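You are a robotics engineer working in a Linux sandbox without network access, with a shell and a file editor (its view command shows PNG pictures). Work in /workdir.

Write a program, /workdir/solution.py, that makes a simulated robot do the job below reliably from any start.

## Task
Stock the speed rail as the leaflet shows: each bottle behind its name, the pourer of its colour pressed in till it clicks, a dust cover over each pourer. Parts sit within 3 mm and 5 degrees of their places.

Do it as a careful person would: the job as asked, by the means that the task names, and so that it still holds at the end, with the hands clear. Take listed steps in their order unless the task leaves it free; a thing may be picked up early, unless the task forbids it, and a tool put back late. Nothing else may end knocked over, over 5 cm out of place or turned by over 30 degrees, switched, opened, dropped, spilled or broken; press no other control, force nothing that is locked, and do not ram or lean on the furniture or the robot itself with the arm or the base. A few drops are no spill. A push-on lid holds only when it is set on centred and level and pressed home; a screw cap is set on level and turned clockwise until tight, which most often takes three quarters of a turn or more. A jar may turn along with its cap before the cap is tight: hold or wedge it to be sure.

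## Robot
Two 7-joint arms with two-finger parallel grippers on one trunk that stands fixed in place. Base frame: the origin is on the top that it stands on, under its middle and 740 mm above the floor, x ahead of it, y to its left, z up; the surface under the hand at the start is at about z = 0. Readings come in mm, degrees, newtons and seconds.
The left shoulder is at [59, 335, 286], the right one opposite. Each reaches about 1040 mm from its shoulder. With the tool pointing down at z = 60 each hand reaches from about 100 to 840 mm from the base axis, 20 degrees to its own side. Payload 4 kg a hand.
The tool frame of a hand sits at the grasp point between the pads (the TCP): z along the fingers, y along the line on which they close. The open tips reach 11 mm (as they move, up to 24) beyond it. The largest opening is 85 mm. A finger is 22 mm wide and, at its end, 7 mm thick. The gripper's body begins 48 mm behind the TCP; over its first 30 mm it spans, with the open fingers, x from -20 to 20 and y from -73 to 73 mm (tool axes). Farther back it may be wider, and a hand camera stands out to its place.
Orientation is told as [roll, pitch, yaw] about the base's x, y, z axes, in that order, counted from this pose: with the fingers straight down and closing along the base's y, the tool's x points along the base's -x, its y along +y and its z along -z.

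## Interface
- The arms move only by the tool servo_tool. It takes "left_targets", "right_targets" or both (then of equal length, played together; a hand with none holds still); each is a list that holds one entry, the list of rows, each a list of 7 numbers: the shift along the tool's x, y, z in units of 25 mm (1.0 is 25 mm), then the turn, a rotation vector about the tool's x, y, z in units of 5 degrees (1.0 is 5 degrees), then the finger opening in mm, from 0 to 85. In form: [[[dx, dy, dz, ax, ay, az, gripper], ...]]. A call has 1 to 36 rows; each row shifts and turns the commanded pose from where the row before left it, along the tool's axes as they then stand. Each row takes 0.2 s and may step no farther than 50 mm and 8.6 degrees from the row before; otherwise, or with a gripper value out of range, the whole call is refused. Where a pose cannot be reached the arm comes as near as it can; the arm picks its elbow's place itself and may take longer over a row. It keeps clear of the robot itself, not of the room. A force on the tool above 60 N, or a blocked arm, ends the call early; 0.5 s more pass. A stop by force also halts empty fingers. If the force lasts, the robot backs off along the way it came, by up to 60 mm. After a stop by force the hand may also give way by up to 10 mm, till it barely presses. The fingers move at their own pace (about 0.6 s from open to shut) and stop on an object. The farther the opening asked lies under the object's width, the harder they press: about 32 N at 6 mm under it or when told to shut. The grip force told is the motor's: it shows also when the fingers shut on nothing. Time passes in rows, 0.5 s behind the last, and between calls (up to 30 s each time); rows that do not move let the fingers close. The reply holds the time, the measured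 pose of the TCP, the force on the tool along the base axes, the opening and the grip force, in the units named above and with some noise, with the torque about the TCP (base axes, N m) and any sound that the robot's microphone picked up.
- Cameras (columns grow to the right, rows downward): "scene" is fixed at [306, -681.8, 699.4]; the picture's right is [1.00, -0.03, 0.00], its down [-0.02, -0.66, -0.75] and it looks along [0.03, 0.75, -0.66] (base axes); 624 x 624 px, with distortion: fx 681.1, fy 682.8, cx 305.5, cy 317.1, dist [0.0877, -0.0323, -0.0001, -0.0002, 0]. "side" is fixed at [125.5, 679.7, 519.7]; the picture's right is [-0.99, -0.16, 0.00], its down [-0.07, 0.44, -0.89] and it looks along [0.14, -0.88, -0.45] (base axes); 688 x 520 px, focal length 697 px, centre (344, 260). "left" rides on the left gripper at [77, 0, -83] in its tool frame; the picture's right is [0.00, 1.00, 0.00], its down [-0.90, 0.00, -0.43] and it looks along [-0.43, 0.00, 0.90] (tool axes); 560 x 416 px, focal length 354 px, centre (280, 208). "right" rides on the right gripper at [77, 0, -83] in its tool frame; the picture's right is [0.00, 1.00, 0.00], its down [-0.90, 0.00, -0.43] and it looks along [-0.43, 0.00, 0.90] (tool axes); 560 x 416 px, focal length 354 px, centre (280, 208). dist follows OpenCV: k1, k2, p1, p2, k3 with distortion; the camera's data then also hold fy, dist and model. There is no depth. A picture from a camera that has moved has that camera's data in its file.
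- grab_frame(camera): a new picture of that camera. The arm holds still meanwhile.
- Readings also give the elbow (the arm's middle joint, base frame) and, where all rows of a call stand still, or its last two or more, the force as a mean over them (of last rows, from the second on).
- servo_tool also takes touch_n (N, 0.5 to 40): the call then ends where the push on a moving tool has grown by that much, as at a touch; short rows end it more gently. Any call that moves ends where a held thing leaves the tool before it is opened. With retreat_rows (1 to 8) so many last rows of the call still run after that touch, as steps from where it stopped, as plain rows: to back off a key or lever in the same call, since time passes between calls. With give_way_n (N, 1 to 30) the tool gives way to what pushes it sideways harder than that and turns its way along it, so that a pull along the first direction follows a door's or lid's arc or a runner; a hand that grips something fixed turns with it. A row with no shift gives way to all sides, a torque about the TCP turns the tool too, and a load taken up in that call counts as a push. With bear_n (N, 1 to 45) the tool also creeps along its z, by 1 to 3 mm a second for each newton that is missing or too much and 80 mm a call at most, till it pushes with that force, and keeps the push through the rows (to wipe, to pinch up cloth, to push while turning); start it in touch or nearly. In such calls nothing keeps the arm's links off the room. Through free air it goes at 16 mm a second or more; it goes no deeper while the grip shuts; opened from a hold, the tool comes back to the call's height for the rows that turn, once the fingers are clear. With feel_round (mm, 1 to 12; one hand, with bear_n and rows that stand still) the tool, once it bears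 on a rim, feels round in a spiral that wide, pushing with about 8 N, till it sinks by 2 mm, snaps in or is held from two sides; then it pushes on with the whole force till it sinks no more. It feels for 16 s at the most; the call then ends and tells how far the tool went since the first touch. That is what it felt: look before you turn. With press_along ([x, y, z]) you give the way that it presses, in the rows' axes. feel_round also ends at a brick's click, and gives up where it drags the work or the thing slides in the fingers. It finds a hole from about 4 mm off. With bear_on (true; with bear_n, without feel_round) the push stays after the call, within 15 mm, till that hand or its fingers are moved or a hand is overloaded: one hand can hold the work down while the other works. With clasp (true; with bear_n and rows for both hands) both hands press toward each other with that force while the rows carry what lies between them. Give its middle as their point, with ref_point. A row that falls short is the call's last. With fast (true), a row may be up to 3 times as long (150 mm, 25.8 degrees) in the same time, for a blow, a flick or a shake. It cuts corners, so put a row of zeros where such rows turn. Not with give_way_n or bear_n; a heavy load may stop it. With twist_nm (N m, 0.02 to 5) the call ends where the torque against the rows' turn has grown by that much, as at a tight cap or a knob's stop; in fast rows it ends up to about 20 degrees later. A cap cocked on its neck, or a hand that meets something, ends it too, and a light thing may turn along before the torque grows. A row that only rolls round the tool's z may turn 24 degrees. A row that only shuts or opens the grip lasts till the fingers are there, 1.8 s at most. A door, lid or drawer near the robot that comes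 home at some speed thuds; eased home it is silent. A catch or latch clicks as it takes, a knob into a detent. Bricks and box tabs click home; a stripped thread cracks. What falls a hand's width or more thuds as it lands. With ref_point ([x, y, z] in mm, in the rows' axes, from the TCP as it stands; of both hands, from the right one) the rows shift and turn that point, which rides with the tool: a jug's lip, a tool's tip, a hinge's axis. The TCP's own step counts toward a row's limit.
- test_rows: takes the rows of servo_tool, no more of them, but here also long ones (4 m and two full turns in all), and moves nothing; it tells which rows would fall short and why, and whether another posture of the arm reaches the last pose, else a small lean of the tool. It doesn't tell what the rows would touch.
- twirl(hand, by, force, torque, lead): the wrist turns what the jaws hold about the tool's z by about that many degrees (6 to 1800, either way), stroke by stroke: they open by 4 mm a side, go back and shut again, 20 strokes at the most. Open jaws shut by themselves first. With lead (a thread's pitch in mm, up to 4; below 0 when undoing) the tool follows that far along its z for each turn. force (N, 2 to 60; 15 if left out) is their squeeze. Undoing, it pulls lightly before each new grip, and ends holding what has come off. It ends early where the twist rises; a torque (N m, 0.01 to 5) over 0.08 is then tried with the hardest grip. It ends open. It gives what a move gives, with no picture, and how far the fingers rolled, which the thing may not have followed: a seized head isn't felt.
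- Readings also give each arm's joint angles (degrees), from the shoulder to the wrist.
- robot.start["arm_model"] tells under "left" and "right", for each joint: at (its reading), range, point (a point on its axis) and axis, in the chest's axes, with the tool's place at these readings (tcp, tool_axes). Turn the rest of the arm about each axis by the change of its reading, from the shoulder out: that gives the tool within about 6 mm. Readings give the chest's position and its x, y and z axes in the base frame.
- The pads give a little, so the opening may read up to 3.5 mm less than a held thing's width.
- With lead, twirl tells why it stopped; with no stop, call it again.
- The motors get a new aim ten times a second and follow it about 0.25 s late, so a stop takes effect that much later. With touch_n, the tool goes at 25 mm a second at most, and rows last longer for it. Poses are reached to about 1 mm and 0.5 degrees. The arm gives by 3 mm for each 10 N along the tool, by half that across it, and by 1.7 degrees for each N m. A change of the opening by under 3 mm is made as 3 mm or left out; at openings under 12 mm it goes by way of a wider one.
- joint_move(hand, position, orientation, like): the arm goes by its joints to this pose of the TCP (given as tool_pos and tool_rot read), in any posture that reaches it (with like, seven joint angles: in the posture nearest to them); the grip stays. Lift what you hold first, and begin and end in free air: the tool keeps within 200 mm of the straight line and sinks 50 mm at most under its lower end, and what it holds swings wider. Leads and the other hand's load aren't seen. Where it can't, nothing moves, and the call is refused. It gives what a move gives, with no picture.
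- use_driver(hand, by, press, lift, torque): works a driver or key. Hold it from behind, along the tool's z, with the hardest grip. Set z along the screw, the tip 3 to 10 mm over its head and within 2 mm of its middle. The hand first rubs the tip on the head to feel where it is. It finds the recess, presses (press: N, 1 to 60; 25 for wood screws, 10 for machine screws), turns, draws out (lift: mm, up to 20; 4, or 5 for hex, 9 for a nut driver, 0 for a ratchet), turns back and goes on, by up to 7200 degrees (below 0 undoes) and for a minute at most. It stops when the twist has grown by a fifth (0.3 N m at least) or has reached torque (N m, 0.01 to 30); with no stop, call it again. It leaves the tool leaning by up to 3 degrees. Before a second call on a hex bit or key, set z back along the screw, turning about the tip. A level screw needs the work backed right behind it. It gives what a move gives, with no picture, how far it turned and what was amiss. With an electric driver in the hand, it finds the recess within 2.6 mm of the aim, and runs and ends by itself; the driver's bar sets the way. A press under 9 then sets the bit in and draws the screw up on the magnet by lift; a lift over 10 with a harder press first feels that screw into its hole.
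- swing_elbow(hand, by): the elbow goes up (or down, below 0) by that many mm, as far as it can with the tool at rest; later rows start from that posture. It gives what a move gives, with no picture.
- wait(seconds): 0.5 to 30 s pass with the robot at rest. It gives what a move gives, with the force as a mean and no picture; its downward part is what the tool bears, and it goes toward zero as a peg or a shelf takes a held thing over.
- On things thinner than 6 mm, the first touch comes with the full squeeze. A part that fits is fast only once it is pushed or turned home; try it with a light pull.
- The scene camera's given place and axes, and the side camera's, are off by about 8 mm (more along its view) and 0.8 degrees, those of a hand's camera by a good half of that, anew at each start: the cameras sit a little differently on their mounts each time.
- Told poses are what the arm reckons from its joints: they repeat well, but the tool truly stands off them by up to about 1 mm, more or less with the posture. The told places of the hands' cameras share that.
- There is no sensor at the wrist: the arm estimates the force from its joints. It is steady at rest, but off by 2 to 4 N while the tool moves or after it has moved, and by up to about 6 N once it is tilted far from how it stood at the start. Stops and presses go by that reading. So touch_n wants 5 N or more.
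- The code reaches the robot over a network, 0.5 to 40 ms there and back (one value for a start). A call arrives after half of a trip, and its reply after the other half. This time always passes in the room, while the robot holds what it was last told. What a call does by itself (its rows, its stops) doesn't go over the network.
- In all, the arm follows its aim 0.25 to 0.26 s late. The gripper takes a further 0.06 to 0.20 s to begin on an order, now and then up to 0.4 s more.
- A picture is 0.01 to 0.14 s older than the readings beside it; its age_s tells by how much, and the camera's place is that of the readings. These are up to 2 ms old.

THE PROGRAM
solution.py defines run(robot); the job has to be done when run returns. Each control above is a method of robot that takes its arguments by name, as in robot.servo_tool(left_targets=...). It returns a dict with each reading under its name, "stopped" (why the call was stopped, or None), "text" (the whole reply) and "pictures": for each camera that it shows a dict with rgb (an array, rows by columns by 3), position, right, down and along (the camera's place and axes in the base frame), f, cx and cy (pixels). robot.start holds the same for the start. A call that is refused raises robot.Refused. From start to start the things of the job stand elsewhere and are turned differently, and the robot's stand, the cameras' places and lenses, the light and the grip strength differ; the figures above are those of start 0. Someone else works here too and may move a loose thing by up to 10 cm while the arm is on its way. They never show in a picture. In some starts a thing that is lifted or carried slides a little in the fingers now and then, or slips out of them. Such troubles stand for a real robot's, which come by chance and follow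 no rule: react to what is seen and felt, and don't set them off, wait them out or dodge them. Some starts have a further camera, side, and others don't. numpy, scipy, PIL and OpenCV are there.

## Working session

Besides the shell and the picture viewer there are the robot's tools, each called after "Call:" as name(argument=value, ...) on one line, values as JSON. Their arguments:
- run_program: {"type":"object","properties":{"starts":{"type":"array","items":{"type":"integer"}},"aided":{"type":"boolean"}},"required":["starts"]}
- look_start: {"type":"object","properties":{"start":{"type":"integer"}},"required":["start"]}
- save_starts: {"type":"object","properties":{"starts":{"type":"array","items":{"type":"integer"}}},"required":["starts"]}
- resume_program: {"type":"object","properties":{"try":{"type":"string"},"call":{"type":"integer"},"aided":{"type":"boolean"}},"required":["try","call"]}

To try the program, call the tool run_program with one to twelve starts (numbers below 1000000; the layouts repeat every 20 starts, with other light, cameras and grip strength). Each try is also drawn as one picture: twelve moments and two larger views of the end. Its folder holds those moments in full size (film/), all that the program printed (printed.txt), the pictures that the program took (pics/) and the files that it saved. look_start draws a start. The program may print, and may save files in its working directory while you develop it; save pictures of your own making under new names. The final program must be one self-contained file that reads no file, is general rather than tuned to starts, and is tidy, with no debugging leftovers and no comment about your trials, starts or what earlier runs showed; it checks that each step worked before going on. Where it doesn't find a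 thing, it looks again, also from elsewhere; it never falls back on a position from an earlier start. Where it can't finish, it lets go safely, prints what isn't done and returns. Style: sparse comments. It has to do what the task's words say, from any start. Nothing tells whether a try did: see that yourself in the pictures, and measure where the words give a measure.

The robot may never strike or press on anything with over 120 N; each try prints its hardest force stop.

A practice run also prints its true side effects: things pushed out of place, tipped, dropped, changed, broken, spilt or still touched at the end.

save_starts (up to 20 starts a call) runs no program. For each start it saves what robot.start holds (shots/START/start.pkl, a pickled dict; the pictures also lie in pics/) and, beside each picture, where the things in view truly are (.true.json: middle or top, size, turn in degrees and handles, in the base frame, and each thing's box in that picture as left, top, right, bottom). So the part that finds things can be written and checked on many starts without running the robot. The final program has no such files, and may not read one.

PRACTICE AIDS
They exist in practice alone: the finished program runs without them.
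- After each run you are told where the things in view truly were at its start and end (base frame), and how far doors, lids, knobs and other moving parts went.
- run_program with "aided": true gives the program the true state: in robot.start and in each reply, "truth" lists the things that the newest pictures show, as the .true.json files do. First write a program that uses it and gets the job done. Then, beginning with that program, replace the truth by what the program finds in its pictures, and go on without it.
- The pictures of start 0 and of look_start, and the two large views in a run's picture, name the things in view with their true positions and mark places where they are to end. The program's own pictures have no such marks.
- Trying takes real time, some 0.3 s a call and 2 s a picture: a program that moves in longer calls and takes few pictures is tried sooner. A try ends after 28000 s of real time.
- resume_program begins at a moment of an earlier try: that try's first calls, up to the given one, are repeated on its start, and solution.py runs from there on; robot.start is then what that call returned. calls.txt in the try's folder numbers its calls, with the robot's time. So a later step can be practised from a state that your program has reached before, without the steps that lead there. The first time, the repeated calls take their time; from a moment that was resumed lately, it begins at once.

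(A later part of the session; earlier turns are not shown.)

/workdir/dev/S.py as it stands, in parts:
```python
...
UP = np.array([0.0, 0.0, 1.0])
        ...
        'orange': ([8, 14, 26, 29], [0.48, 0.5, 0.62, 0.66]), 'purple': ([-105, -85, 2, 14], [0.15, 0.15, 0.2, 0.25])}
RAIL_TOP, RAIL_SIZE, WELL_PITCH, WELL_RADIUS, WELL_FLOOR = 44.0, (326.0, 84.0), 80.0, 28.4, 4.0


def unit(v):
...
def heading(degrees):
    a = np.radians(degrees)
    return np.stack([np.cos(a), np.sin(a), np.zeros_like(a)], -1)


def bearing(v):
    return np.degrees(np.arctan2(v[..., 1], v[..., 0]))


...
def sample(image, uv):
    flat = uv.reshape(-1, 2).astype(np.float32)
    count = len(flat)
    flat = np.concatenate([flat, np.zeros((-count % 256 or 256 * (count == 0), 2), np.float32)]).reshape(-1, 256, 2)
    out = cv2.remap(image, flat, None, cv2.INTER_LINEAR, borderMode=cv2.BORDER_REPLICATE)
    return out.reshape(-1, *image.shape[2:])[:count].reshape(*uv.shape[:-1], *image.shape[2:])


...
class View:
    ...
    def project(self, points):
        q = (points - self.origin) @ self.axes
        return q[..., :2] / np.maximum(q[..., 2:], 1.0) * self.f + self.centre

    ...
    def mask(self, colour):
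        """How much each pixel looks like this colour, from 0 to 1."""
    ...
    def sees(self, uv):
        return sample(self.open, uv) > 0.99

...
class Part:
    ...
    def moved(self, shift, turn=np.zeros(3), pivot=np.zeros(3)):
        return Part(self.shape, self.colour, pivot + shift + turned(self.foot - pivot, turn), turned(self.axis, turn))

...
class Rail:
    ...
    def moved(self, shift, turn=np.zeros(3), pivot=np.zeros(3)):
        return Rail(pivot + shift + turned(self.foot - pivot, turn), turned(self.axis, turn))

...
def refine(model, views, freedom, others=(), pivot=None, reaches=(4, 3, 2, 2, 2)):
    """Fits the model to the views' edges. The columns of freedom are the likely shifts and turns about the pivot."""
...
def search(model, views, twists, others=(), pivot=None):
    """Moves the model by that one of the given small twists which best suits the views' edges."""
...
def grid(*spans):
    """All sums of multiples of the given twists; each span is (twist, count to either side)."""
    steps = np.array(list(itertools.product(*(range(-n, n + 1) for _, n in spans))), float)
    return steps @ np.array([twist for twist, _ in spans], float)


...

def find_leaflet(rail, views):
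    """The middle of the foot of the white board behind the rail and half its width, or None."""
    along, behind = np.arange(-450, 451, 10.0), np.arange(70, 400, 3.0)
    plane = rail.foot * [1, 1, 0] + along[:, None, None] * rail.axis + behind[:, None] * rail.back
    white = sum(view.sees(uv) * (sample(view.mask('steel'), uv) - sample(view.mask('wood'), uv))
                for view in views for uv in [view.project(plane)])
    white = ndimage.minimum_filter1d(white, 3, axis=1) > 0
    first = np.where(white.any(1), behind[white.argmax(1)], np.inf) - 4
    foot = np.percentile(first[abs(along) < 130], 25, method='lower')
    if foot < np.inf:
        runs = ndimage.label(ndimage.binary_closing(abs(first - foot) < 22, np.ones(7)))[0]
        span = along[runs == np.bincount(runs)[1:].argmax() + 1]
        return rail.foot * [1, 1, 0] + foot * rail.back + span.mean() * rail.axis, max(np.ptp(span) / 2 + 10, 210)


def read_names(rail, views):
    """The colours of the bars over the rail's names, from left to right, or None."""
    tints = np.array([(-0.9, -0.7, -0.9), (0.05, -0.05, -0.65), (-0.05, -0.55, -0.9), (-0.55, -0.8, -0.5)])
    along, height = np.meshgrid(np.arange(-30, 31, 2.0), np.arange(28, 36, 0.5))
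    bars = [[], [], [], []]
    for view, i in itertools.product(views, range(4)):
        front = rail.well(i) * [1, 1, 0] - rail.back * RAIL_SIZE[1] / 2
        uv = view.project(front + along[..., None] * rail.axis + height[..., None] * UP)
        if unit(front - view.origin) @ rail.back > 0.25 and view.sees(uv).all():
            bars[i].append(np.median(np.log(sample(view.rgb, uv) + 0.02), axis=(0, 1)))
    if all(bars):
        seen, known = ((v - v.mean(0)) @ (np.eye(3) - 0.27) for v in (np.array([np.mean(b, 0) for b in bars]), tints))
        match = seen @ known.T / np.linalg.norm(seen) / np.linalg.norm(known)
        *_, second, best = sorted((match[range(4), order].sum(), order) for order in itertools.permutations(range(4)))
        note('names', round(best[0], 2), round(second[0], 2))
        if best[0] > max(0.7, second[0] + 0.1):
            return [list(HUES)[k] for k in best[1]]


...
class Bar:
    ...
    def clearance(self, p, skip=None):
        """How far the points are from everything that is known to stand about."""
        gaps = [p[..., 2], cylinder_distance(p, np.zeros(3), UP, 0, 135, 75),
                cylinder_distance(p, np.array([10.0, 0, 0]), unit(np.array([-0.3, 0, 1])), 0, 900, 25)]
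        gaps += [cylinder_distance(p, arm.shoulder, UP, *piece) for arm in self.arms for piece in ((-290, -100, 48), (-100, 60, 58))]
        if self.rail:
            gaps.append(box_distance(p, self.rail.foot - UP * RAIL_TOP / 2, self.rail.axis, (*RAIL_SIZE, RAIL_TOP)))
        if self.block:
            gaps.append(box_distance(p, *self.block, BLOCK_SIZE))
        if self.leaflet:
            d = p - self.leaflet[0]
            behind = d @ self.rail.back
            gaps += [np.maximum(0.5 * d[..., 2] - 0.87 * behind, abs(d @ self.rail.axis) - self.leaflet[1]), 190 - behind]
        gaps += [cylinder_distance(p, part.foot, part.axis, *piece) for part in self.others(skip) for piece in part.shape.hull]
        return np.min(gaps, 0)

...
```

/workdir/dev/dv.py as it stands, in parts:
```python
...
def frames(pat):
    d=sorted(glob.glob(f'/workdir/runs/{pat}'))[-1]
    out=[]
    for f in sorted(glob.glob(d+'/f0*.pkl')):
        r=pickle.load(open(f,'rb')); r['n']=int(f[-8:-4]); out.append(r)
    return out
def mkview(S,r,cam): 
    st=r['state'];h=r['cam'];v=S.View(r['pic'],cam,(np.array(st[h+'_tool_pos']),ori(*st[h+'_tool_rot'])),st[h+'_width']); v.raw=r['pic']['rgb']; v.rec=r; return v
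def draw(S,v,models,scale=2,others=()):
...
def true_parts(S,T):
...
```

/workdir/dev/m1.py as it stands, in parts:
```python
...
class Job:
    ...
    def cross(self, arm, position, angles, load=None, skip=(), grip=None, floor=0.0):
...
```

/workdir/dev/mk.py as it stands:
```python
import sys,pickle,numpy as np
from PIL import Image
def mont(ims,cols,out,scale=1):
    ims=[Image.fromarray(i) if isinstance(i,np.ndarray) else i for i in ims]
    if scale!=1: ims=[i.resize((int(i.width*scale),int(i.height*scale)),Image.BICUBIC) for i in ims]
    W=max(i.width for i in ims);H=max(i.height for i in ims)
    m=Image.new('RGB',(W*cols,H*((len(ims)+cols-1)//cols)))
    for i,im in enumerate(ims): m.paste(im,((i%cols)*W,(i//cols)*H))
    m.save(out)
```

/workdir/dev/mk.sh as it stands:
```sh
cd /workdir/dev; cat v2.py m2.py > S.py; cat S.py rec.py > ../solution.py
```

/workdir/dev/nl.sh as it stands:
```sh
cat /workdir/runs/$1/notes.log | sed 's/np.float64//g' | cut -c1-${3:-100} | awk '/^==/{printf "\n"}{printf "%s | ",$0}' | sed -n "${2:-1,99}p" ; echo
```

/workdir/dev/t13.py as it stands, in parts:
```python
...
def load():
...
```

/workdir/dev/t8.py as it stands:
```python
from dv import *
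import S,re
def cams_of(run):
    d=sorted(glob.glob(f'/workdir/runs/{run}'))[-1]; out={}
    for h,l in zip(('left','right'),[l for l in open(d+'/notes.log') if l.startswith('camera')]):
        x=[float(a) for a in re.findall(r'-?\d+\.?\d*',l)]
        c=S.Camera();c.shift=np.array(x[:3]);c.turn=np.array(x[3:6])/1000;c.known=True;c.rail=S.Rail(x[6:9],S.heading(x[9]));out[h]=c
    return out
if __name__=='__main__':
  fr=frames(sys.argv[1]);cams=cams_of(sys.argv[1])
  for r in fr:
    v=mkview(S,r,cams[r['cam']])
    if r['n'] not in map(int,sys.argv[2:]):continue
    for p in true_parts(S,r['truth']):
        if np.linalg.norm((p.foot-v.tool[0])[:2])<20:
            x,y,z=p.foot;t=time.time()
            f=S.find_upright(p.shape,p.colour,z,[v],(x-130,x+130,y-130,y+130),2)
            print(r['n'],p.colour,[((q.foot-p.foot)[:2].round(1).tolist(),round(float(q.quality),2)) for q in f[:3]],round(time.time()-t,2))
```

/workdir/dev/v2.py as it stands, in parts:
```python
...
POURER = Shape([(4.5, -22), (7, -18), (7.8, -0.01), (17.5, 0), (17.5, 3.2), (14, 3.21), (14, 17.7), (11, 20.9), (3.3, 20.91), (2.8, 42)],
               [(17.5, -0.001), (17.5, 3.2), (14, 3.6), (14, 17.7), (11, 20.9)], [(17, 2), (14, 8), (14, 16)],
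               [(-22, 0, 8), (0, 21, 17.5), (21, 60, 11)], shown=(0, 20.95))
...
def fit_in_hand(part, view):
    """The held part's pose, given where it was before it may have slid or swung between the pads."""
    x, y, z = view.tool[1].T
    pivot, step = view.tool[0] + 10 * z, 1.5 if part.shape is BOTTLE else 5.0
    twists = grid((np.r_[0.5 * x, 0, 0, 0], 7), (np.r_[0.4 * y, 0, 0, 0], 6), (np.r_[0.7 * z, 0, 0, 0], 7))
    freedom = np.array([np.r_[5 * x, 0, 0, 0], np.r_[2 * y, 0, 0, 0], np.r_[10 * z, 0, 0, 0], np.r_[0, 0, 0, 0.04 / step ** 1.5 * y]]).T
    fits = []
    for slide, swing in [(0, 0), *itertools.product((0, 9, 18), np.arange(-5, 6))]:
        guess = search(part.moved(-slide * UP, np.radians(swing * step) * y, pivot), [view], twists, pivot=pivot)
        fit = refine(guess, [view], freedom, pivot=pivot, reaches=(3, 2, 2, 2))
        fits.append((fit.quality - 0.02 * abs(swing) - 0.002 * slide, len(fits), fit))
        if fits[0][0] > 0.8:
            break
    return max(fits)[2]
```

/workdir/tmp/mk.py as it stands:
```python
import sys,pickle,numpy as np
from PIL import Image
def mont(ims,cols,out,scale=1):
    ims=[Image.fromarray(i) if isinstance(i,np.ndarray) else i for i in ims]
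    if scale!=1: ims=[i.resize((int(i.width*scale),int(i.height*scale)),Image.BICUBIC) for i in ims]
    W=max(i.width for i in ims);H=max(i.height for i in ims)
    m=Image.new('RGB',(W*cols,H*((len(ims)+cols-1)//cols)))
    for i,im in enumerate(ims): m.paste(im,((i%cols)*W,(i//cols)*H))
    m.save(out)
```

View /tmp/a.png

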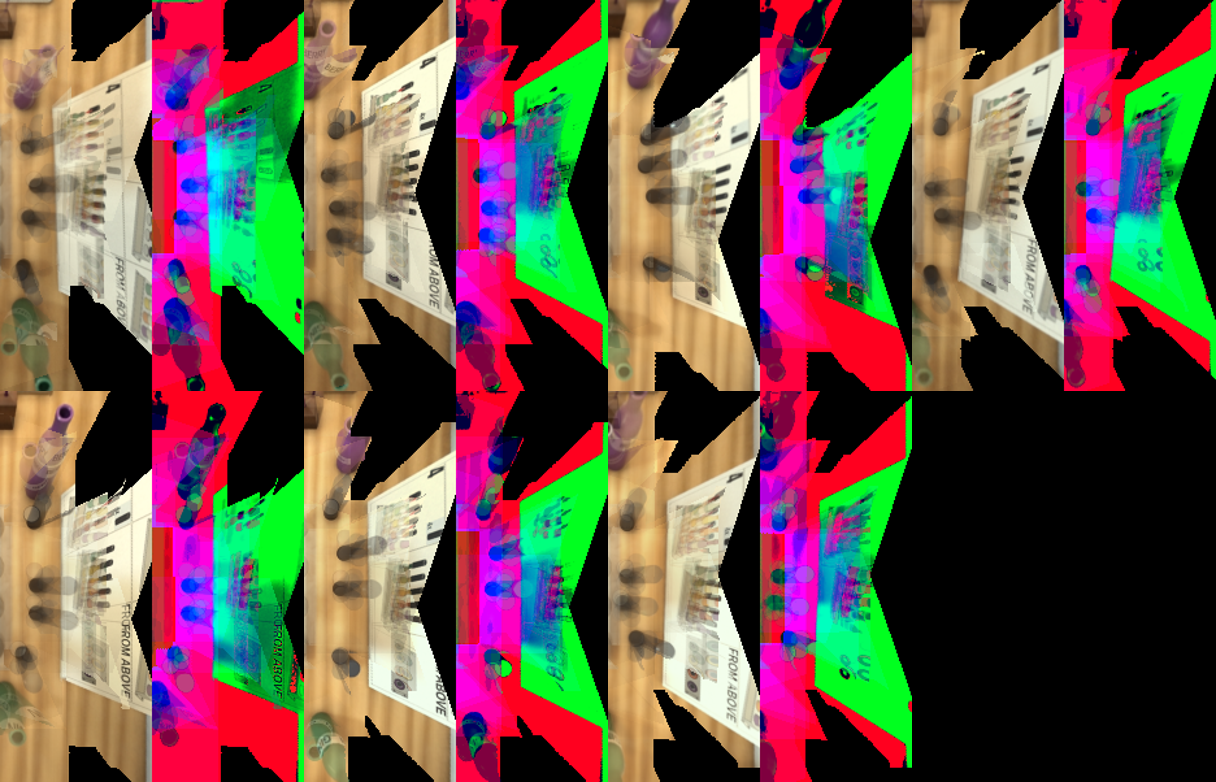

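```bash
cd /workdir/dev; python - <<'EOF'
s=open('v2.py').read()
a=s.index('def find_leaflet');b=s.index('def read_names')
s=s[:a]+'''def find_leaflet(rail, views):
    """The middle of the leaflet's foot, where the bare counter ends behind the rail, and its direction; or None."""
    along, behind, found = np.arange(-450, 451, 10.0), np.arange(70, 400, 3.0), []
    for axis in heading(bearing(rail.axis) + np.arange(-10, 11, 2.0)):
        plane = rail.foot * [1, 1, 0] + along[:, None, None] * axis + behind[:, None] * np.cross(UP, axis)
        seen, wood = np.sum([(v.sees(uv), v.sees(uv) * sample(v.mask('wood'), uv)) for v in views for uv in [v.project(plane)]], 0)
        step = ndimage.correlate1d(wood / np.maximum(seen, 1), [0.25] * 4 + [-0.25] * 4) * (ndimage.minimum_filter1d(seen, 9) > 0)
        score = ndimage.uniform_filter1d(step - 0.15, int(LEAFLET_WIDTH / 10) + 1, axis=0, mode='constant')
        found.append((score.max(), len(found), plane.reshape(-1, 3)[score.argmax()], axis))
    return max(found)[2:] if max(found)[0] > 0.2 else None


'''+s[b:]
s=s.replace("WELL_FLOOR = 44.0, (326.0, 84.0), 80.0, 28.4, 4.0\n","WELL_FLOOR = 44.0, (326.0, 84.0), 80.0, 28.4, 4.0\nLEAFLET_WIDTH = 420.0\n")
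s=s.replace("second[0] + 0.1)","second[0] + 0.04)")
open('v2.py','w').write(s)
s=open('m2.py').read()
s=s.replace('''            d = p - self.leaflet[0]
            behind = d @ self.rail.back
            gaps += [np.maximum(0.5 * d[..., 2] - 0.87 * behind, abs(d @ self.rail.axis) - self.leaflet[1]), 190 - behind]
''','''            foot, axis = self.leaflet
            behind, beside = (p - foot) @ np.cross(UP, axis), abs((p - foot) @ axis) - LEAFLET_WIDTH / 2 - 15
            gaps += [np.maximum(0.5 * p[..., 2] - 0.87 * behind, beside), 190 - behind]
''')
open('m2.py','w').write(s)
EOF
sh mk.sh; cat > t17.py <<'EOF'
from dv import *
import S,os,collections
from t8 import cams_of
for d in sorted(glob.glob('/workdir/runs/009*')+glob.glob('/workdir/runs/010*')):
    run=os.path.basename(d);cams=cams_of(run);V=[]
    fr=frames(run)
    for r in fr:
        h=r['cam']
        if r['n']<27 and h!='scene' and r['state'][h+'_width']>80: V.append(mkview(S,r,cams[h]))
    t=time.time();L=S.find_leaflet(cams['right'].rail,V);t=time.time()-t
    T=[t for r in fr for t in r['truth'] if t['name']=='leaflet'][0]
    print(run,L[0].round(),S.bearing(L[1]).round(),'true',(T['centre']-96.5*S.heading(T['yaw']+90.))[:2].round(),T['yaw'],round(t,2))
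EOF
python t17.py
```

```text
009_start21 [489. -73.   0.] -88.0 true [486. -67.] -88.0 0.14
009_start22 [547.  42.   0.] -92.0 true [539.  18.] -91.0 0.13
009_start23 [547.   9.   0.] -90.0 true [542.  12.] -90.0 0.2
009_start24 [504.  71.   0.] -90.0 true [501.  63.] -89.0 0.17
009_start25 [560.  68.   0.] -88.0 true [552.  68.] -89.0 0.17
009_start26 [549.  51.   0.] -90.0 true [543.  57.] -91.0 0.18
010_start27 [537.   8.   0.] -94.0 true [531.   9.] -95.0 0.17
010_start28 [563.  80.   0.] -90.0 true [556.  86.] -90.0 0.19
010_start29 [500.  91.   0.] -90.0 true [498.  90.] -90.0 0.2
010_start30 [551.   3.   0.] -92.0 true [545.  -0.] -91.0 0.21
010_start31 [560.  20.   0.] -90.0 true [554.  24.] -90.0 0.19
010_start32 [553. -18.   0.] -92.0 true [546. -22.] -91.0 0.19
010_start33 [544. -26.   0.] -92.0 true [538. -26.] -92.0 0.19
```

```bash
cd /workdir/dev; sed -i 's/behind, beside = (p - foot) @ np.cross(UP, axis), abs/behind, beside = (p - foot) @ np.cross(UP, axis) + 5, abs/' m2.py; sh mk.sh; cat > t18.py <<'EOF'
from dv import *
import S,os,collections,itertools
from t8 import cams_of
ims=[]
for d in sorted(glob.glob('/workdir/runs/009*')+glob.glob('/workdir/runs/010*')):
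    run=os.path.basename(d);cams=cams_of(run)
    for r in frames(run):
        h=r['cam']
        if r['n']<26 or h=='scene' or r['state'][h+'_finger_force']<10 or r['state'][h+'_tool_pos'][2]<200:continue
        v=mkview(S,r,cams[h]);P=true_parts(S,r['truth'])
        st=sorted([p for p in P if np.linalg.norm((p.foot-v.tool[0])[:2])<8],key=lambda p:-p.foot[2])
        if not st or st[0].foot[2]<40 or st[0].shape is not S.POURER:continue
        part=st[0];x,y,z=v.tool[1].T;view=v
        pivot,step=v.tool[0]+10*z,5.
        twists = S.grid((np.r_[0.5 * x, 0, 0, 0], 7), (np.r_[0.4 * y, 0, 0, 0], 6), (np.r_[0.7 * z, 0, 0, 0], 7))
        freedom = np.array([np.r_[5 * x, 0, 0, 0], np.r_[2 * y, 0, 0, 0], np.r_[10 * z, 0, 0, 0], np.r_[0, 0, 0, 0.04 / step ** 1.5 * y]]).T
        out=[];F=[]
        for swing in range(-2,3):
            guess = S.search(part.moved(0*S.UP, np.radians(swing * step) * y, pivot), [view], twists, pivot=pivot)
            fit = S.refine(guess, [view], freedom, pivot=pivot, reaches=(3, 2, 2, 2));F.append(fit)
            out.append(f'{fit.quality:.2f}')
        e=(F[2].foot-part.foot)@v.tool[1]
        print(run[4:],r['n'],part.colour,*out,e.round(1))
        if max(f.quality for f in F)>F[2].quality+.02 and len(ims)<8:
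            im=draw(S,v,[F[2]],4);c=(v.project(part.middle)*4).astype(int);ims.append(im[max(c[1]-260,0):c[1]+240,c[0]-250:c[0]+250])
mont(ims,4,'/tmp/a.png',.8)
EOF
python t18.py
```

```text
start21 86 green 0.21 0.31 0.57 0.42 0.40 [0.4 1.  1.1]
start21 100 yellow 0.35 0.41 0.70 0.55 0.41 [0.9 0.3 0.4]
start21 114 orange 0.37 0.40 0.55 0.62 0.42 [-0.3 -1.   0.5]
start21 128 purple 0.32 0.41 0.68 0.47 0.47 [0.  0.4 1.7]
start22 86 green 0.24 0.29 0.49 0.52 0.36 [-0.6  0.3 -0.2]
start22 100 yellow 0.33 0.32 0.52 0.53 0.43 [-1.1  0.2  0.3]
start22 114 orange 0.33 0.37 0.62 0.66 0.34 [-1.2 -0.1  0.1]
start22 128 purple 0.35 0.37 0.62 0.48 0.50 [-1.9  0.1  1.4]
start23 86 green 0.36 0.45 0.70 0.51 0.52 [-1.3 -1.   0.2]
start23 100 yellow 0.40 0.47 0.77 0.59 0.50 [-1.8  0.   0.4]
start23 114 orange 0.50 0.50 0.73 0.69 0.51 [-1.3  0.2  0.4]
start23 128 purple 0.41 0.50 0.74 0.62 0.42 [-0.6 -0.1  0.5]
start25 86 green 0.29 0.29 0.61 0.51 0.31 [ 0.5  0.3 -0.4]
start25 101 yellow 0.47 0.48 0.83 0.64 0.60 [-0.9  0.2  1.1]
start25 115 orange 0.41 0.51 0.70 0.61 0.52 [-0.4 -0.4  0.5]
start25 129 purple 0.31 0.51 0.72 0.50 0.39 [-0.6  0.1  0.8]
start26 86 green 0.34 0.40 0.57 0.47 0.45 [ 0.1 -0.6 -0.7]
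start26 101 yellow 0.42 0.53 0.82 0.66 0.45 [-0.5 -0.4  0.9]
start26 115 orange 0.39 0.42 0.68 0.52 0.42 [ 0.7 -0.6  0.8]
start26 129 purple 0.27 0.43 0.75 0.52 0.38 [ 0.5 -0.2  0.5]
start27 86 green 0.31 0.29 0.49 0.42 0.32 [ 0.2  1.  -1. ]
start27 100 yellow 0.37 0.45 0.81 0.63 0.52 [-1.3  0.9 -0.5]
start27 114 orange 0.34 0.35 0.59 0.65 0.40 [-0.8  0.4  0.3]
start27 128 purple 0.29 0.38 0.56 0.50 0.38 [-1.2  0.8  0.6]
start28 86 green 0.37 0.42 0.63 0.54 0.45 [-0.8 -1.2 -0. ]
start28 101 yellow 0.49 0.58 0.80 0.62 0.60 [-0.7  0.2  0.7]
start28 115 orange 0.36 0.41 0.68 0.58 0.51 [-0.2  0.3  0.6]
start28 129 purple 0.33 0.41 0.68 0.50 0.44 [-0.2 -0.2  1. ]
start30 86 green 0.27 0.34 0.69 0.52 0.48 [-0.8 -1.3  0.5]
start30 100 yellow 0.49 0.53 0.83 0.65 0.54 [-0.9 -0.4  0.3]
start30 114 orange 0.47 0.52 0.67 0.75 0.51 [-0.5 -0.5 -0.2]
start30 128 purple 0.34 0.46 0.69 0.56 0.37 [-1.4  0.1  1. ]
start31 88 green 0.39 0.45 0.70 0.61 0.55 [-0.9 -1.2  0. ]
start31 103 yellow 0.45 0.56 0.82 0.62 0.63 [-1.  -0.   0.5]
start31 117 orange 0.39 0.52 0.74 0.62 0.50 [-1.2 -0.4  0.7]
start31 131 purple 0.39 0.46 0.80 0.61 0.51 [-0.8 -0.3  0.6]
start33 86 green 0.26 0.35 0.61 0.48 0.43 [-0.4  0.3  0.8]
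start33 101 yellow 0.39 0.46 0.75 0.70 0.54 [-0.6  0.8  0.4]
start33 115 orange 0.36 0.44 0.66 0.58 0.48 [-0.   1.  -0.2]
start33 129 purple 0.31 0.39 0.71 0.57 0.35 [-0.4  0.3 -0.1]
```

View /tmp/a.png

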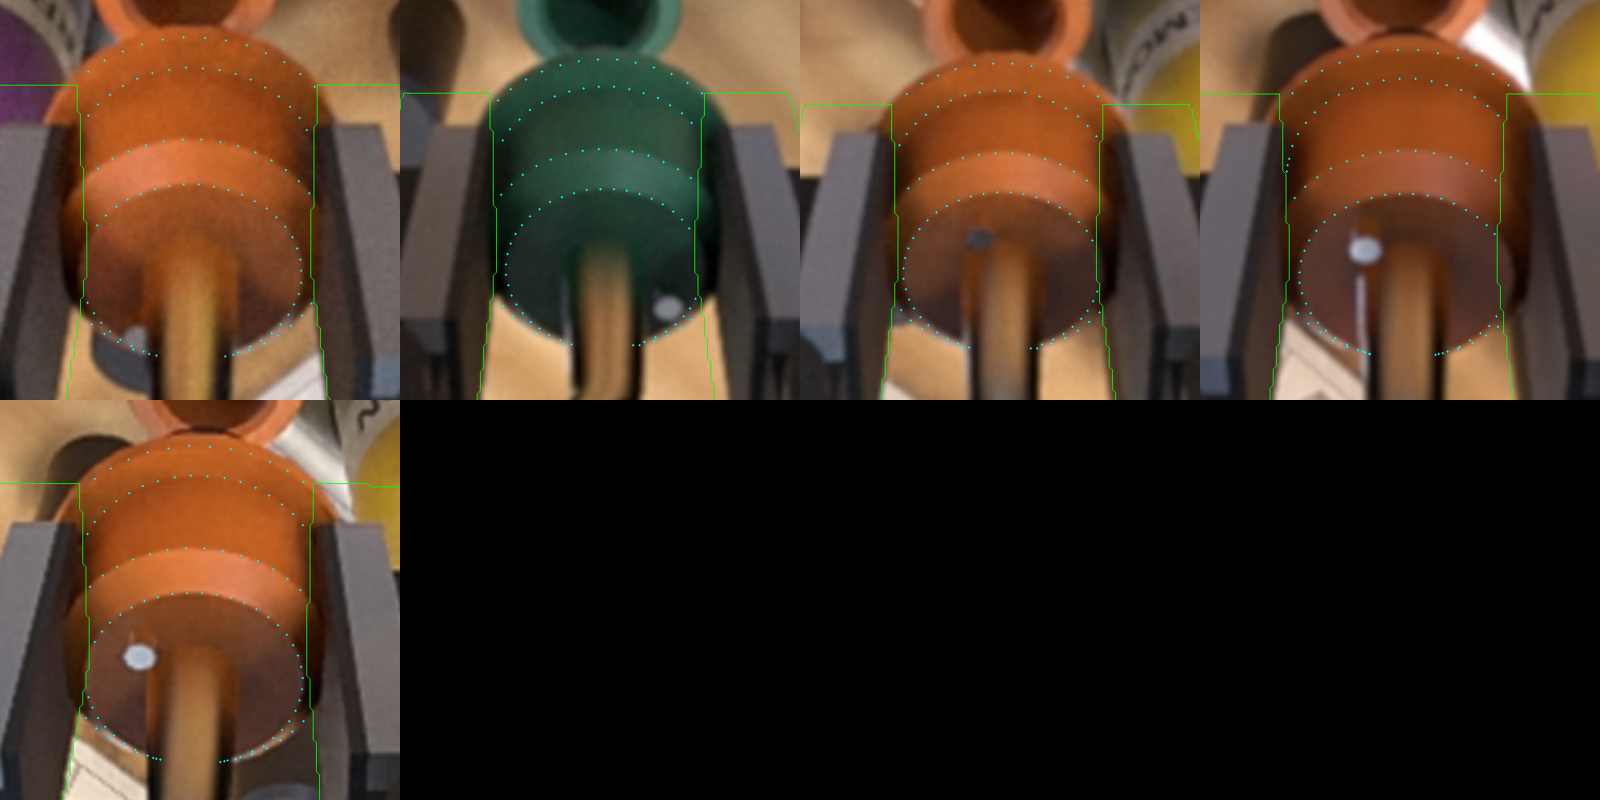

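```bash
cd /workdir/dev; grep -n "17.5" v1.py | head; sed -i 's/\[(17.5, -0.001), (17.5, 3.2), (14, 3.6)/[(17.5, 0.01), (17.5, 3.2), (14, 3.6)/' v2.py; sh mk.sh; python t18.py
```

```text
152:POURER = Shape([(17.5, 0), (17.5, 3.2), (14, 3.21), (14, 17.7), (11, 20.9)],
153:               [(17.5, 3.2), (14, 3.6), (14, 17.7), (11, 20.9)],
start21 86 green 0.34 0.40 0.60 0.43 0.37 [-0.1  1.1  1.6]
start21 100 yellow 0.35 0.50 0.71 0.47 0.38 [0.8 0.3 0.5]
start21 114 orange 0.28 0.37 0.62 0.55 0.36 [-0.7 -1.1  0.9]
start21 128 purple 0.40 0.48 0.71 0.49 0.49 [-0.2  0.4  1.9]
start22 86 green 0.23 0.30 0.52 0.44 0.32 [-1.   0.2  0.4]
start22 100 yellow 0.32 0.40 0.58 0.51 0.34 [-1.7  0.2  1.2]
start22 114 orange 0.32 0.38 0.64 0.55 0.34 [-1.5 -0.1  0.5]
start22 128 purple 0.37 0.34 0.57 0.39 0.33 [-2.   0.1  1.6]
start23 86 green 0.37 0.52 0.75 0.59 0.48 [-1.3 -1.   0.3]
start23 100 yellow 0.42 0.60 0.80 0.60 0.54 [-1.9  0.   0.5]
start23 114 orange 0.42 0.54 0.77 0.62 0.46 [-1.7  0.2  0.9]
start23 128 purple 0.44 0.54 0.73 0.58 0.43 [-1.2 -0.2  1.4]
start25 86 green 0.28 0.34 0.61 0.43 0.34 [-0.1  0.3  0.2]
start25 101 yellow 0.47 0.68 0.86 0.56 0.50 [-1.1  0.2  1.3]
start25 115 orange 0.41 0.52 0.72 0.53 0.44 [-0.8 -0.4  0.9]
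start25 129 purple 0.34 0.52 0.74 0.44 0.38 [-0.9  0.1  1. ]
start26 86 green 0.27 0.46 0.62 0.42 0.34 [-0.6 -0.5  0. ]
start26 101 yellow 0.45 0.52 0.85 0.59 0.42 [-0.5 -0.4  0.9]
start26 115 orange 0.37 0.46 0.72 0.46 0.39 [ 0.4 -0.5  1.1]
start26 129 purple 0.31 0.47 0.79 0.54 0.39 [ 0.3 -0.2  0.6]
start27 86 green 0.27 0.35 0.53 0.40 0.30 [-0.6  1.  -0.2]
start27 100 yellow 0.35 0.44 0.85 0.57 0.52 [-1.2  1.  -0.6]
start27 114 orange 0.34 0.45 0.65 0.57 0.38 [-0.9  0.3  0.4]
start27 128 purple 0.38 0.48 0.58 0.43 0.33 [-1.5  0.7  0.9]
start28 86 green 0.32 0.48 0.69 0.46 0.34 [-1.2 -1.2  0.5]
start28 101 yellow 0.46 0.63 0.83 0.52 0.53 [-0.7  0.2  0.6]
start28 115 orange 0.39 0.46 0.72 0.55 0.39 [-0.4  0.3  0.8]
start28 129 purple 0.30 0.48 0.71 0.50 0.39 [-0.4 -0.2  1.1]
start30 86 green 0.37 0.48 0.72 0.54 0.42 [-1.  -1.3  0.8]
start30 100 yellow 0.49 0.66 0.85 0.60 0.52 [-1.  -0.5  0.4]
start30 114 orange 0.40 0.47 0.71 0.65 0.45 [-0.9 -0.6  0.3]
start30 128 purple 0.43 0.56 0.73 0.48 0.32 [-1.7  0.1  1.4]
start31 88 green 0.36 0.46 0.72 0.53 0.41 [-1.2 -1.2  0.3]
start31 103 yellow 0.49 0.57 0.85 0.53 0.46 [-1.1 -0.   0.7]
start31 117 orange 0.40 0.58 0.77 0.57 0.41 [-1.5 -0.4  1. ]
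start31 131 purple 0.45 0.50 0.82 0.51 0.44 [-1.  -0.3  0.9]
start33 86 green 0.33 0.45 0.66 0.46 0.38 [-0.7  0.3  1.1]
start33 101 yellow 0.41 0.50 0.77 0.66 0.52 [-0.6  0.9  0.5]
start33 115 orange 0.26 0.48 0.69 0.54 0.41 [-0.3  1.   0. ]
start33 129 purple 0.34 0.45 0.76 0.49 0.36 [-0.6  0.3  0.2]Traceback (most recent call last):
  File "/workdir/dev/t18.py", line 26, in <module>
    mont(ims,4,'/tmp/a.png',.8)
    ~~~~^^^^^^^^^^^^^^^^^^^^^^^
  File "/workdir/dev/mk.py", line 6, in mont
    W=max(i.width for i in ims);H=max(i.height for i in ims)
ValueError: max() iterable argument is empty
```

```bash
cd /workdir/dev; sed -i 's/fit.quality - 0.02 \* abs(swing) - 0.002 \* slide/fit.quality - 0.01 * abs(swing) * step - 0.002 * slide/' v2.py; sh mk.sh; python -c "import S"
```

```text
(no output)
```

Call:
run_program(starts=[36], aided=true)

```text
start 36: the program ran to its end; ended at 373 s after 201 calls; force stops 0; side effects: none; picture: runs/011_start36/film.png
truly, at the start (base frame, mm): green house bottle middle [292.0, -259.0, 75.0], turned -116.0 degrees; dust cover middle [374.0, 111.0, 32.0], turned -115.0 degrees; yellow house bottle middle [78.0, 232.0, 75.0], turned -83.0 degrees; dust cover middle [365.0, 11.0, 32.0], turned -85.0 degrees; orange house bottle middle [199.0, -279.0, 75.0], turned -45.0 degrees; dust cover middle [377.0, -50.0, 32.0], turned -82.0 degrees; purple house bottle middle [406.0, 249.0, 75.0], turned -99.0 degrees; dust cover middle [368.0, -141.0, 32.0], turned -94.0 degrees; green pourer middle [112.0, -57.0, 49.0], turned -62.0 degrees; yellow pourer middle [139.0, 72.0, 49.0], turned 3.0 degrees; orange pourer middle [98.0, -121.0, 49.0], turned 68.0 degrees; purple pourer middle [125.0,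 8.0, 49.0], turned 133.0 degrees; leaflet middle [547.0, -63.0, 133.0], turned -91.0 degrees; purple straw middle [315.0, 375.0, 88.0], turned -90.0 degrees; purple straw middle [270.0, 375.0, 88.0], turned -90.0 degrees; purple straw middle [225.0, 375.0, 88.0], turned -90.0 degrees
truly, at the end (base frame, mm): green house bottle middle [259.0, 110.0, 79.0], turned -120.0 degrees; dust cover middle [260.0, 110.0, 189.0], turned -114.0 degrees; yellow house bottle middle [260.0, 30.0, 79.0], turned 39.0 degrees; dust cover middle [261.0, 29.0, 189.0], turned -101.0 degrees; orange house bottle middle [260.0, -49.0, 79.0], turned -45.0 degrees; dust cover middle [260.0, -49.0, 189.0], turned -97.0 degrees; purple house bottle middle [260.0, -130.0, 79.0], turned -98.0 degrees; dust cover middle [261.0, -131.0, 189.0], turned -168.0 degrees; green pourer middle [259.0, 110.0, 173.0], turned -89.0 degrees; yellow pourer middle [260.0, 30.0, 173.0], turned -87.0 degrees; orange pourer middle [260.0, -49.0, 173.0], turned -88.0 degrees; purple pourer middle [260.0, -130.0, 173.0], turned -89.0 degrees; purple straw middle [270.0, 375.0, 88.0], turned -90.0 degrees; purple straw middle [225.0, 375.0, 88.0], turned -90.0 degrees; purple straw middle [315.0, 375.0, 88.0], turned -90.0 degrees; ice cone middle [380.0, 480.0, 54.0], turned 50.0 degrees
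```

```bash
cd /workdir/dev; sh nl.sh 011_start36 1,99 110; cat ../runs/011_start36/printed.txt
```

```text
rough rail 0.44999998807907104 | elbow 96.12 | camera [-3.6, 3.1, -8.1] [3.7, -2.7, 3.8] rail [260.6, -9.2, 44.0] -89.95 10 | names 0.9 0.79 | rough rail 0.6299999952316284 | elbow 91.17 | camera [-0.9, -2.6, -0.5] [3.1, -5.4, -1.8] rail [260.0, -11.1, 44.0] -89.88 10 | ['green', 'yellow', 'orange', 'purple'] leaflet [454.25, -67.52, 0.0] [-0.03, -1.0, 0.0] | 
== bottle green | plan 14.94 left [0.0, 0.0, 90.0] [0.0, 0.0, 90.0] | locate [0.35, 3.22, 0.0] 0.7400000095367432 | plan 11.88 left [0.0, 0.0, 90.0] [0.0, 0.0, 90.0] | before [-0.27, 0.46, 0.0] 0.7699999809265137 | in hand 26.7 [-0.74, -0.13, 0.21] 0.59 0.800000011920929 | touch True [0.53, 0.02, 0.28] | placed [0.01, -0.22, 0.0] 0.8299999833106995 | 
== bottle orange | plan 8.48 left [0.0, 0.0, 150.0] [0.0, 0.0, 150.0] | locate [0.91, 3.28, 0.0] 0.8399999737739563 | plan 4.78 left [0.0, 0.0, 150.0] [0.0, 0.0, 150.0] | before [-0.62, 0.05, 0.0] 0.8299999833106995 | in hand 27.6 [0.11, 0.12, -1.14] 0.14 0.6899999976158142 | touch True [0.24, -0.91, 0.84] | placed [-0.12, 0.01, 0.0] 0.7400000095367432 | 
== bottle yellow | plan 61.66 right [-0.0, -28.0, -225.0] [-0.0, -28.0, -105.0] | locate [0.29, -4.36, 0.0] 0.8999999761581421 | plan 50.29 right [-0.0, -28.0, -225.0] [-0.0, -28.0, -105.0] | before [-0.23, 0.31, 0.0] 0.7799999713897705 | in hand 26.0 [0.91, 0.2, 4.77] 0.51 0.8799999952316284 | touch True [-0.06, -0.06, 0.72] | placed [-0.14, -0.12, 0.0] 0.8600000143051147 | 
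== bottle purple | plan 11.56 left [0.0, 0.0, 90.0] [0.0, 0.0, 90.0] | locate [-1.04, 0.23, 0.0] 0.7300000190734863 | plan 8.55 left [0.0, 0.0, 90.0] [0.0, 0.0, 90.0] | before [0.08, 0.25, 0.0] 0.7699999809265137 | in hand 27.3 [0.44, -0.05, -0.4] 0.19 0.7799999713897705 | touch True [0.36, -0.42, 0.8] | placed [-0.48, 0.54, 0.0] 0.8199999928474426 | 
== pourer green | plan 31.39 left [0.0, 0.0, 120.0] [0.0, 0.0, 120.0] | locate [0.58, 2.61, 0.0] 0.8999999761581421 | plan 29.46 left [0.0, 0.0, 120.0] [0.0, 0.0, 92.05] | before [-0.43, 0.4, 0.0] 0.6499999761581421 | in hand 27.9 [-0.21, 0.03, 0.22] 0.43 0.7200000286102295 | base [0.05, -0.03, 0.0] 0.8100000023841858 | spout 1.0 | touch True [-0.14, 0.43, 0.88] | press snap | placed [-1.15, 0.61, 0.0] 0.699999988079071 | 
== pourer yellow | plan 13.25 right [-0.0, 0.0, -105.0] [-0.0, 0.0, -105.0] | locate [-0.1, -0.51, 0.0] 0.800000011920929 | plan 20.27 right [-0.0, 0.0, -120.0] [-0.0, 0.0, -212.88] | locate [-0.03, 0.22, 0.0] 0.8199999928474426 | plan 17.4 right [-0.0, 0.0, -120.0] [-0.0, 0.0, -212.88] | before [-0.23, -0.19, 0.0] 0.8199999928474426 | in hand 27.6 [-0.11, 0.44, 1.39] 0.42 0.8899999856948853 | base [-0.05, -0.69, 0.0] 0.7900000214576721 | spout 3.0 | touch True [-0.39, 0.58, -0.09] | press snap | placed [0.13, 0.05, 0.0] 0.7900000214576721 | 
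== pourer orange | plan 8.17 left [0.0, 0.0, 90.0] [0.0, 0.0, 90.0] | locate [0.72, 3.12, 0.0] 0.8600000143051147 | plan 28.78 left [0.0, 0.0, 120.0] [0.0, 0.0, -38.95] | locate [-0.1, -0.35, 0.0] 0.8700000047683716 | plan 25.57 left [0.0, 0.0, 120.0] [0.0, 0.0, -38.95] | before [-0.28, 0.41, 0.0] 0.7799999713897705 | in hand 27.6 [0.51, 1.19, 1.1] 0.22 0.6100000143051147 | base [0.49, 0.22, 0.0] 0.8700000047683716 | spout 3.0 | touch True [0.5, -0.46, 0.3] | press snap | placed [-0.53, 1.27, 0.0] 0.5600000023841858 | 
== pourer purple | plan 38.1 left [0.0, 0.0, 150.0] [0.0, 0.0, 135.0] | locate [0.23, -0.03, 0.0] 0.8999999761581421 | plan 43.48 right [-0.0, 0.0, -210.0] [-0.0, 0.0, -72.95] | locate [-0.66, -2.66, 0.0] 0.9100000262260437 | plan 36.1 right [-0.0, 0.0, -210.0] [-0.0, 0.0, -72.88] | before [-0.14, 0.04, 0.0] 0.7099999785423279 | in hand 27.6 [-2.13, -0.24, 1.21] 0.61 0.7099999785423279 | base [-1.31, -2.71, 0.0] 0.8799999952316284 | spout -2.0 | touch True [0.74, 0.06, 0.39] | press snap | placed [0.27, -0.2, 0.0] 0.6399999856948853 | 
== dust cover green | plan 13.7 right [-0.0, 0.0, -135.0] [-0.0, 0.0, -135.0] | locate [-1.1, -1.11, 0.0] 0.6700000166893005 | plan 10.16 right [-0.0, 0.0, -135.0] [-0.0, 0.0, -135.0] | before [-0.08, -0.11, 0.0] 0.6800000071525574 | in hand 35.3 [-0.19, 0.35, 0.36] 0.48 0.800000011920929 | base [-0.66, -3.04, 0.0] 0.75 | touch True [-0.08, 0.51, -0.25] | placed [0.21, 0.65, 0.0] 0.7699999809265137 | 
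== dust cover yellow | plan 21.17 right [-0.0, 0.0, -225.0] [-0.0, 0.0, -240.0] | locate [-1.27, -0.71, 0.0] 0.9300000071525574 | plan 18.4 right [-0.0, 0.0, -225.0] [-0.0, 0.0, -240.0] | before [0.14, 0.37, 0.0] 0.8100000023841858 | in hand 34.7 [0.05, 0.2, 0.58] 0.34 0.8899999856948853 | base [-0.17, -0.4, 0.0] 0.8299999833106995 | touch True [0.45, 0.1, -0.48] | placed [0.75, -0.31, 0.0] 0.9100000262260437 | 
== dust cover orange | plan 10.4 right [-0.0, 0.0, -240.0] [-0.0, 0.0, -255.0] | locate [-1.38, -0.14, 0.0] 0.949999988079071 | plan 11.55 right [-0.0, 0.0, -240.0] [-0.0, 0.0, -255.0] | before [-0.19, 0.04, 0.0] 0.8700000047683716 | in hand 35.3 [0.02, -0.26, 0.72] 0.24 0.8399999737739563 | base [-1.15, -3.06, 0.0] 0.800000011920929 | touch True [-0.24, -0.07, -0.62] | placed [-0.13, -0.07, 0.0] 0.8700000047683716 | 
== dust cover purple | plan 17.13 left [0.0, 0.0, 135.0] [0.0, 0.0, 60.0] | locate [-1.11, 1.49, 0.0] 0.7599999904632568 | plan 10.91 left [0.0, 0.0, 135.0] [0.0, 0.0, 60.0] | before [-0.29, 0.39, 0.0] 0.7300000190734863 | in hand 34.7 [0.32, 0.62, -0.45] 0.12 0.8600000143051147 | base [1.39, 3.0, 0.0] 0.6899999976158142 | touch True [0.82, -0.3, 0.66] | placed [0.88, 0.18, 0.0] 0.8199999928474426 | 
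```

View /workdir/runs/011_start36/film.png

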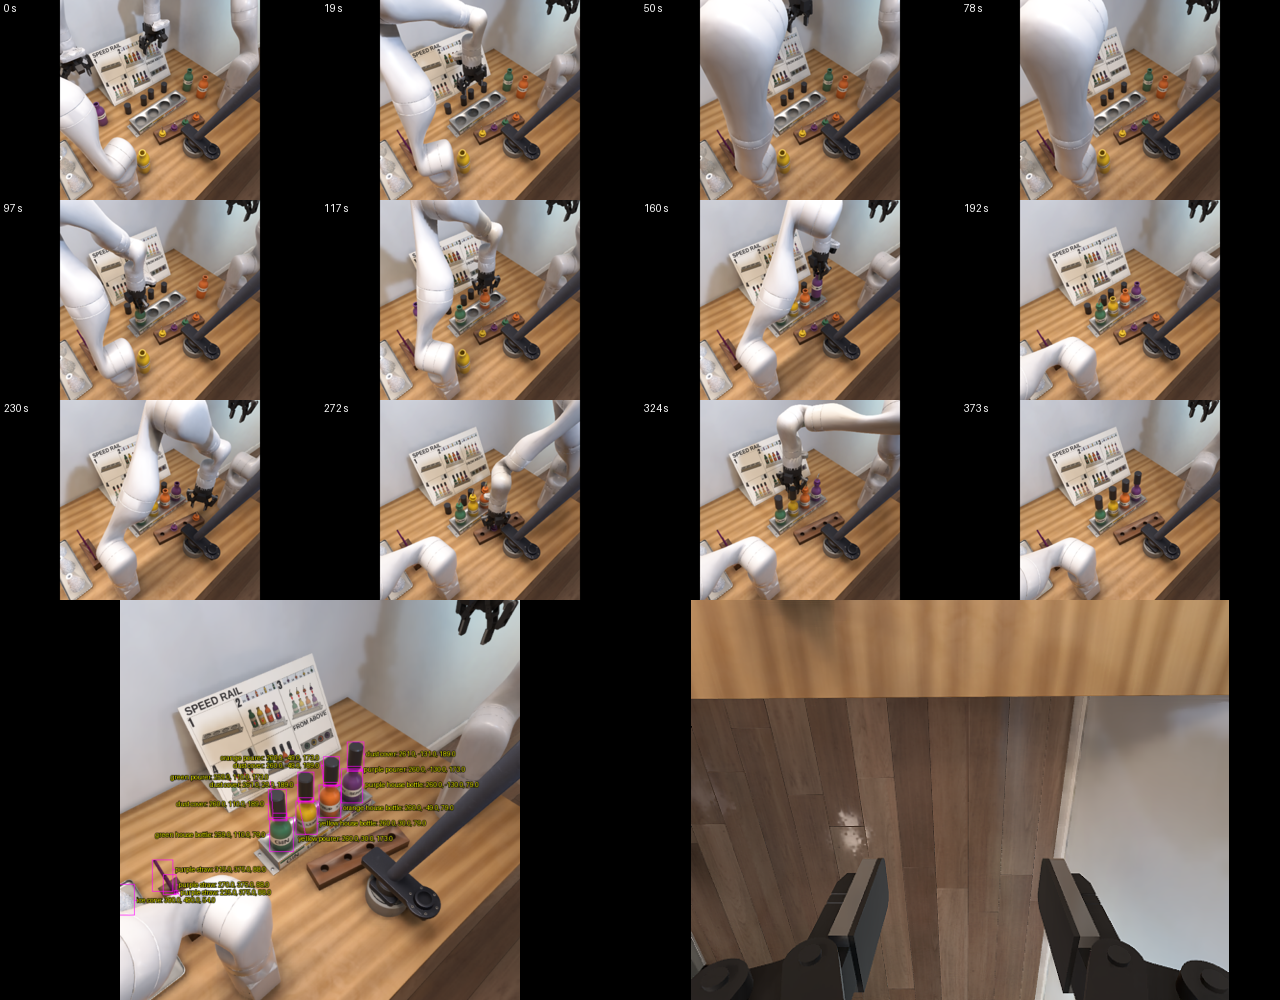

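```bash
cd /workdir; ls; ls runs/002_start0 runs/003_start0 runs/004_start0| head -60; ls *.png /tmp/*.png 2>/dev/null | head -40
```

```text
dev
pics
runs
shots
solution.py
start0
tmp
runs/002_start0:
a0.pkl
a1.pkl
a2.pkl
a3.pkl
a4.pkl
a5.pkl
a6.pkl
a7.pkl
a8.pkl
a9.pkl
calls.txt
film
film.png
pics
printed.txt
solution.py

runs/003_start0:
c0.pkl
c1.pkl
c2.pkl
c3.pkl
c4.pkl
c5.pkl
c6.pkl
c7.pkl
calls.txt
film
film.png
p0.pkl
p1.pkl
p2.pkl
p3.pkl
p4.pkl
p5.pkl
pics
printed.txt
s0.pkl
s1.pkl
s2.pkl
solution.py

runs/004_start0:
b0.pkl
b1.pkl
b2.pkl
b3.pkl
b4.pkl
b5.pkl
b6.pkl
b7.pkl
b8.pkl
c0.pkl
c1.pkl
c2.pkl
c3.pkl
c4.pkl
c5.pkl
c6.pkl
/tmp/a.png
/tmp/b.png
```

```bash
cd /workdir/dev; python - <<'EOF'
from dv import *
ims=[pickle.load(open(f'/workdir/runs/002_start0/a{i}.pkl','rb')) for i in range(10)]
ims=[list(r['pictures'].values())[0]['rgb'] for r in ims]
mont(ims,4,'/tmp/a.png',.7)
EOF
```

```text
(no output)
```

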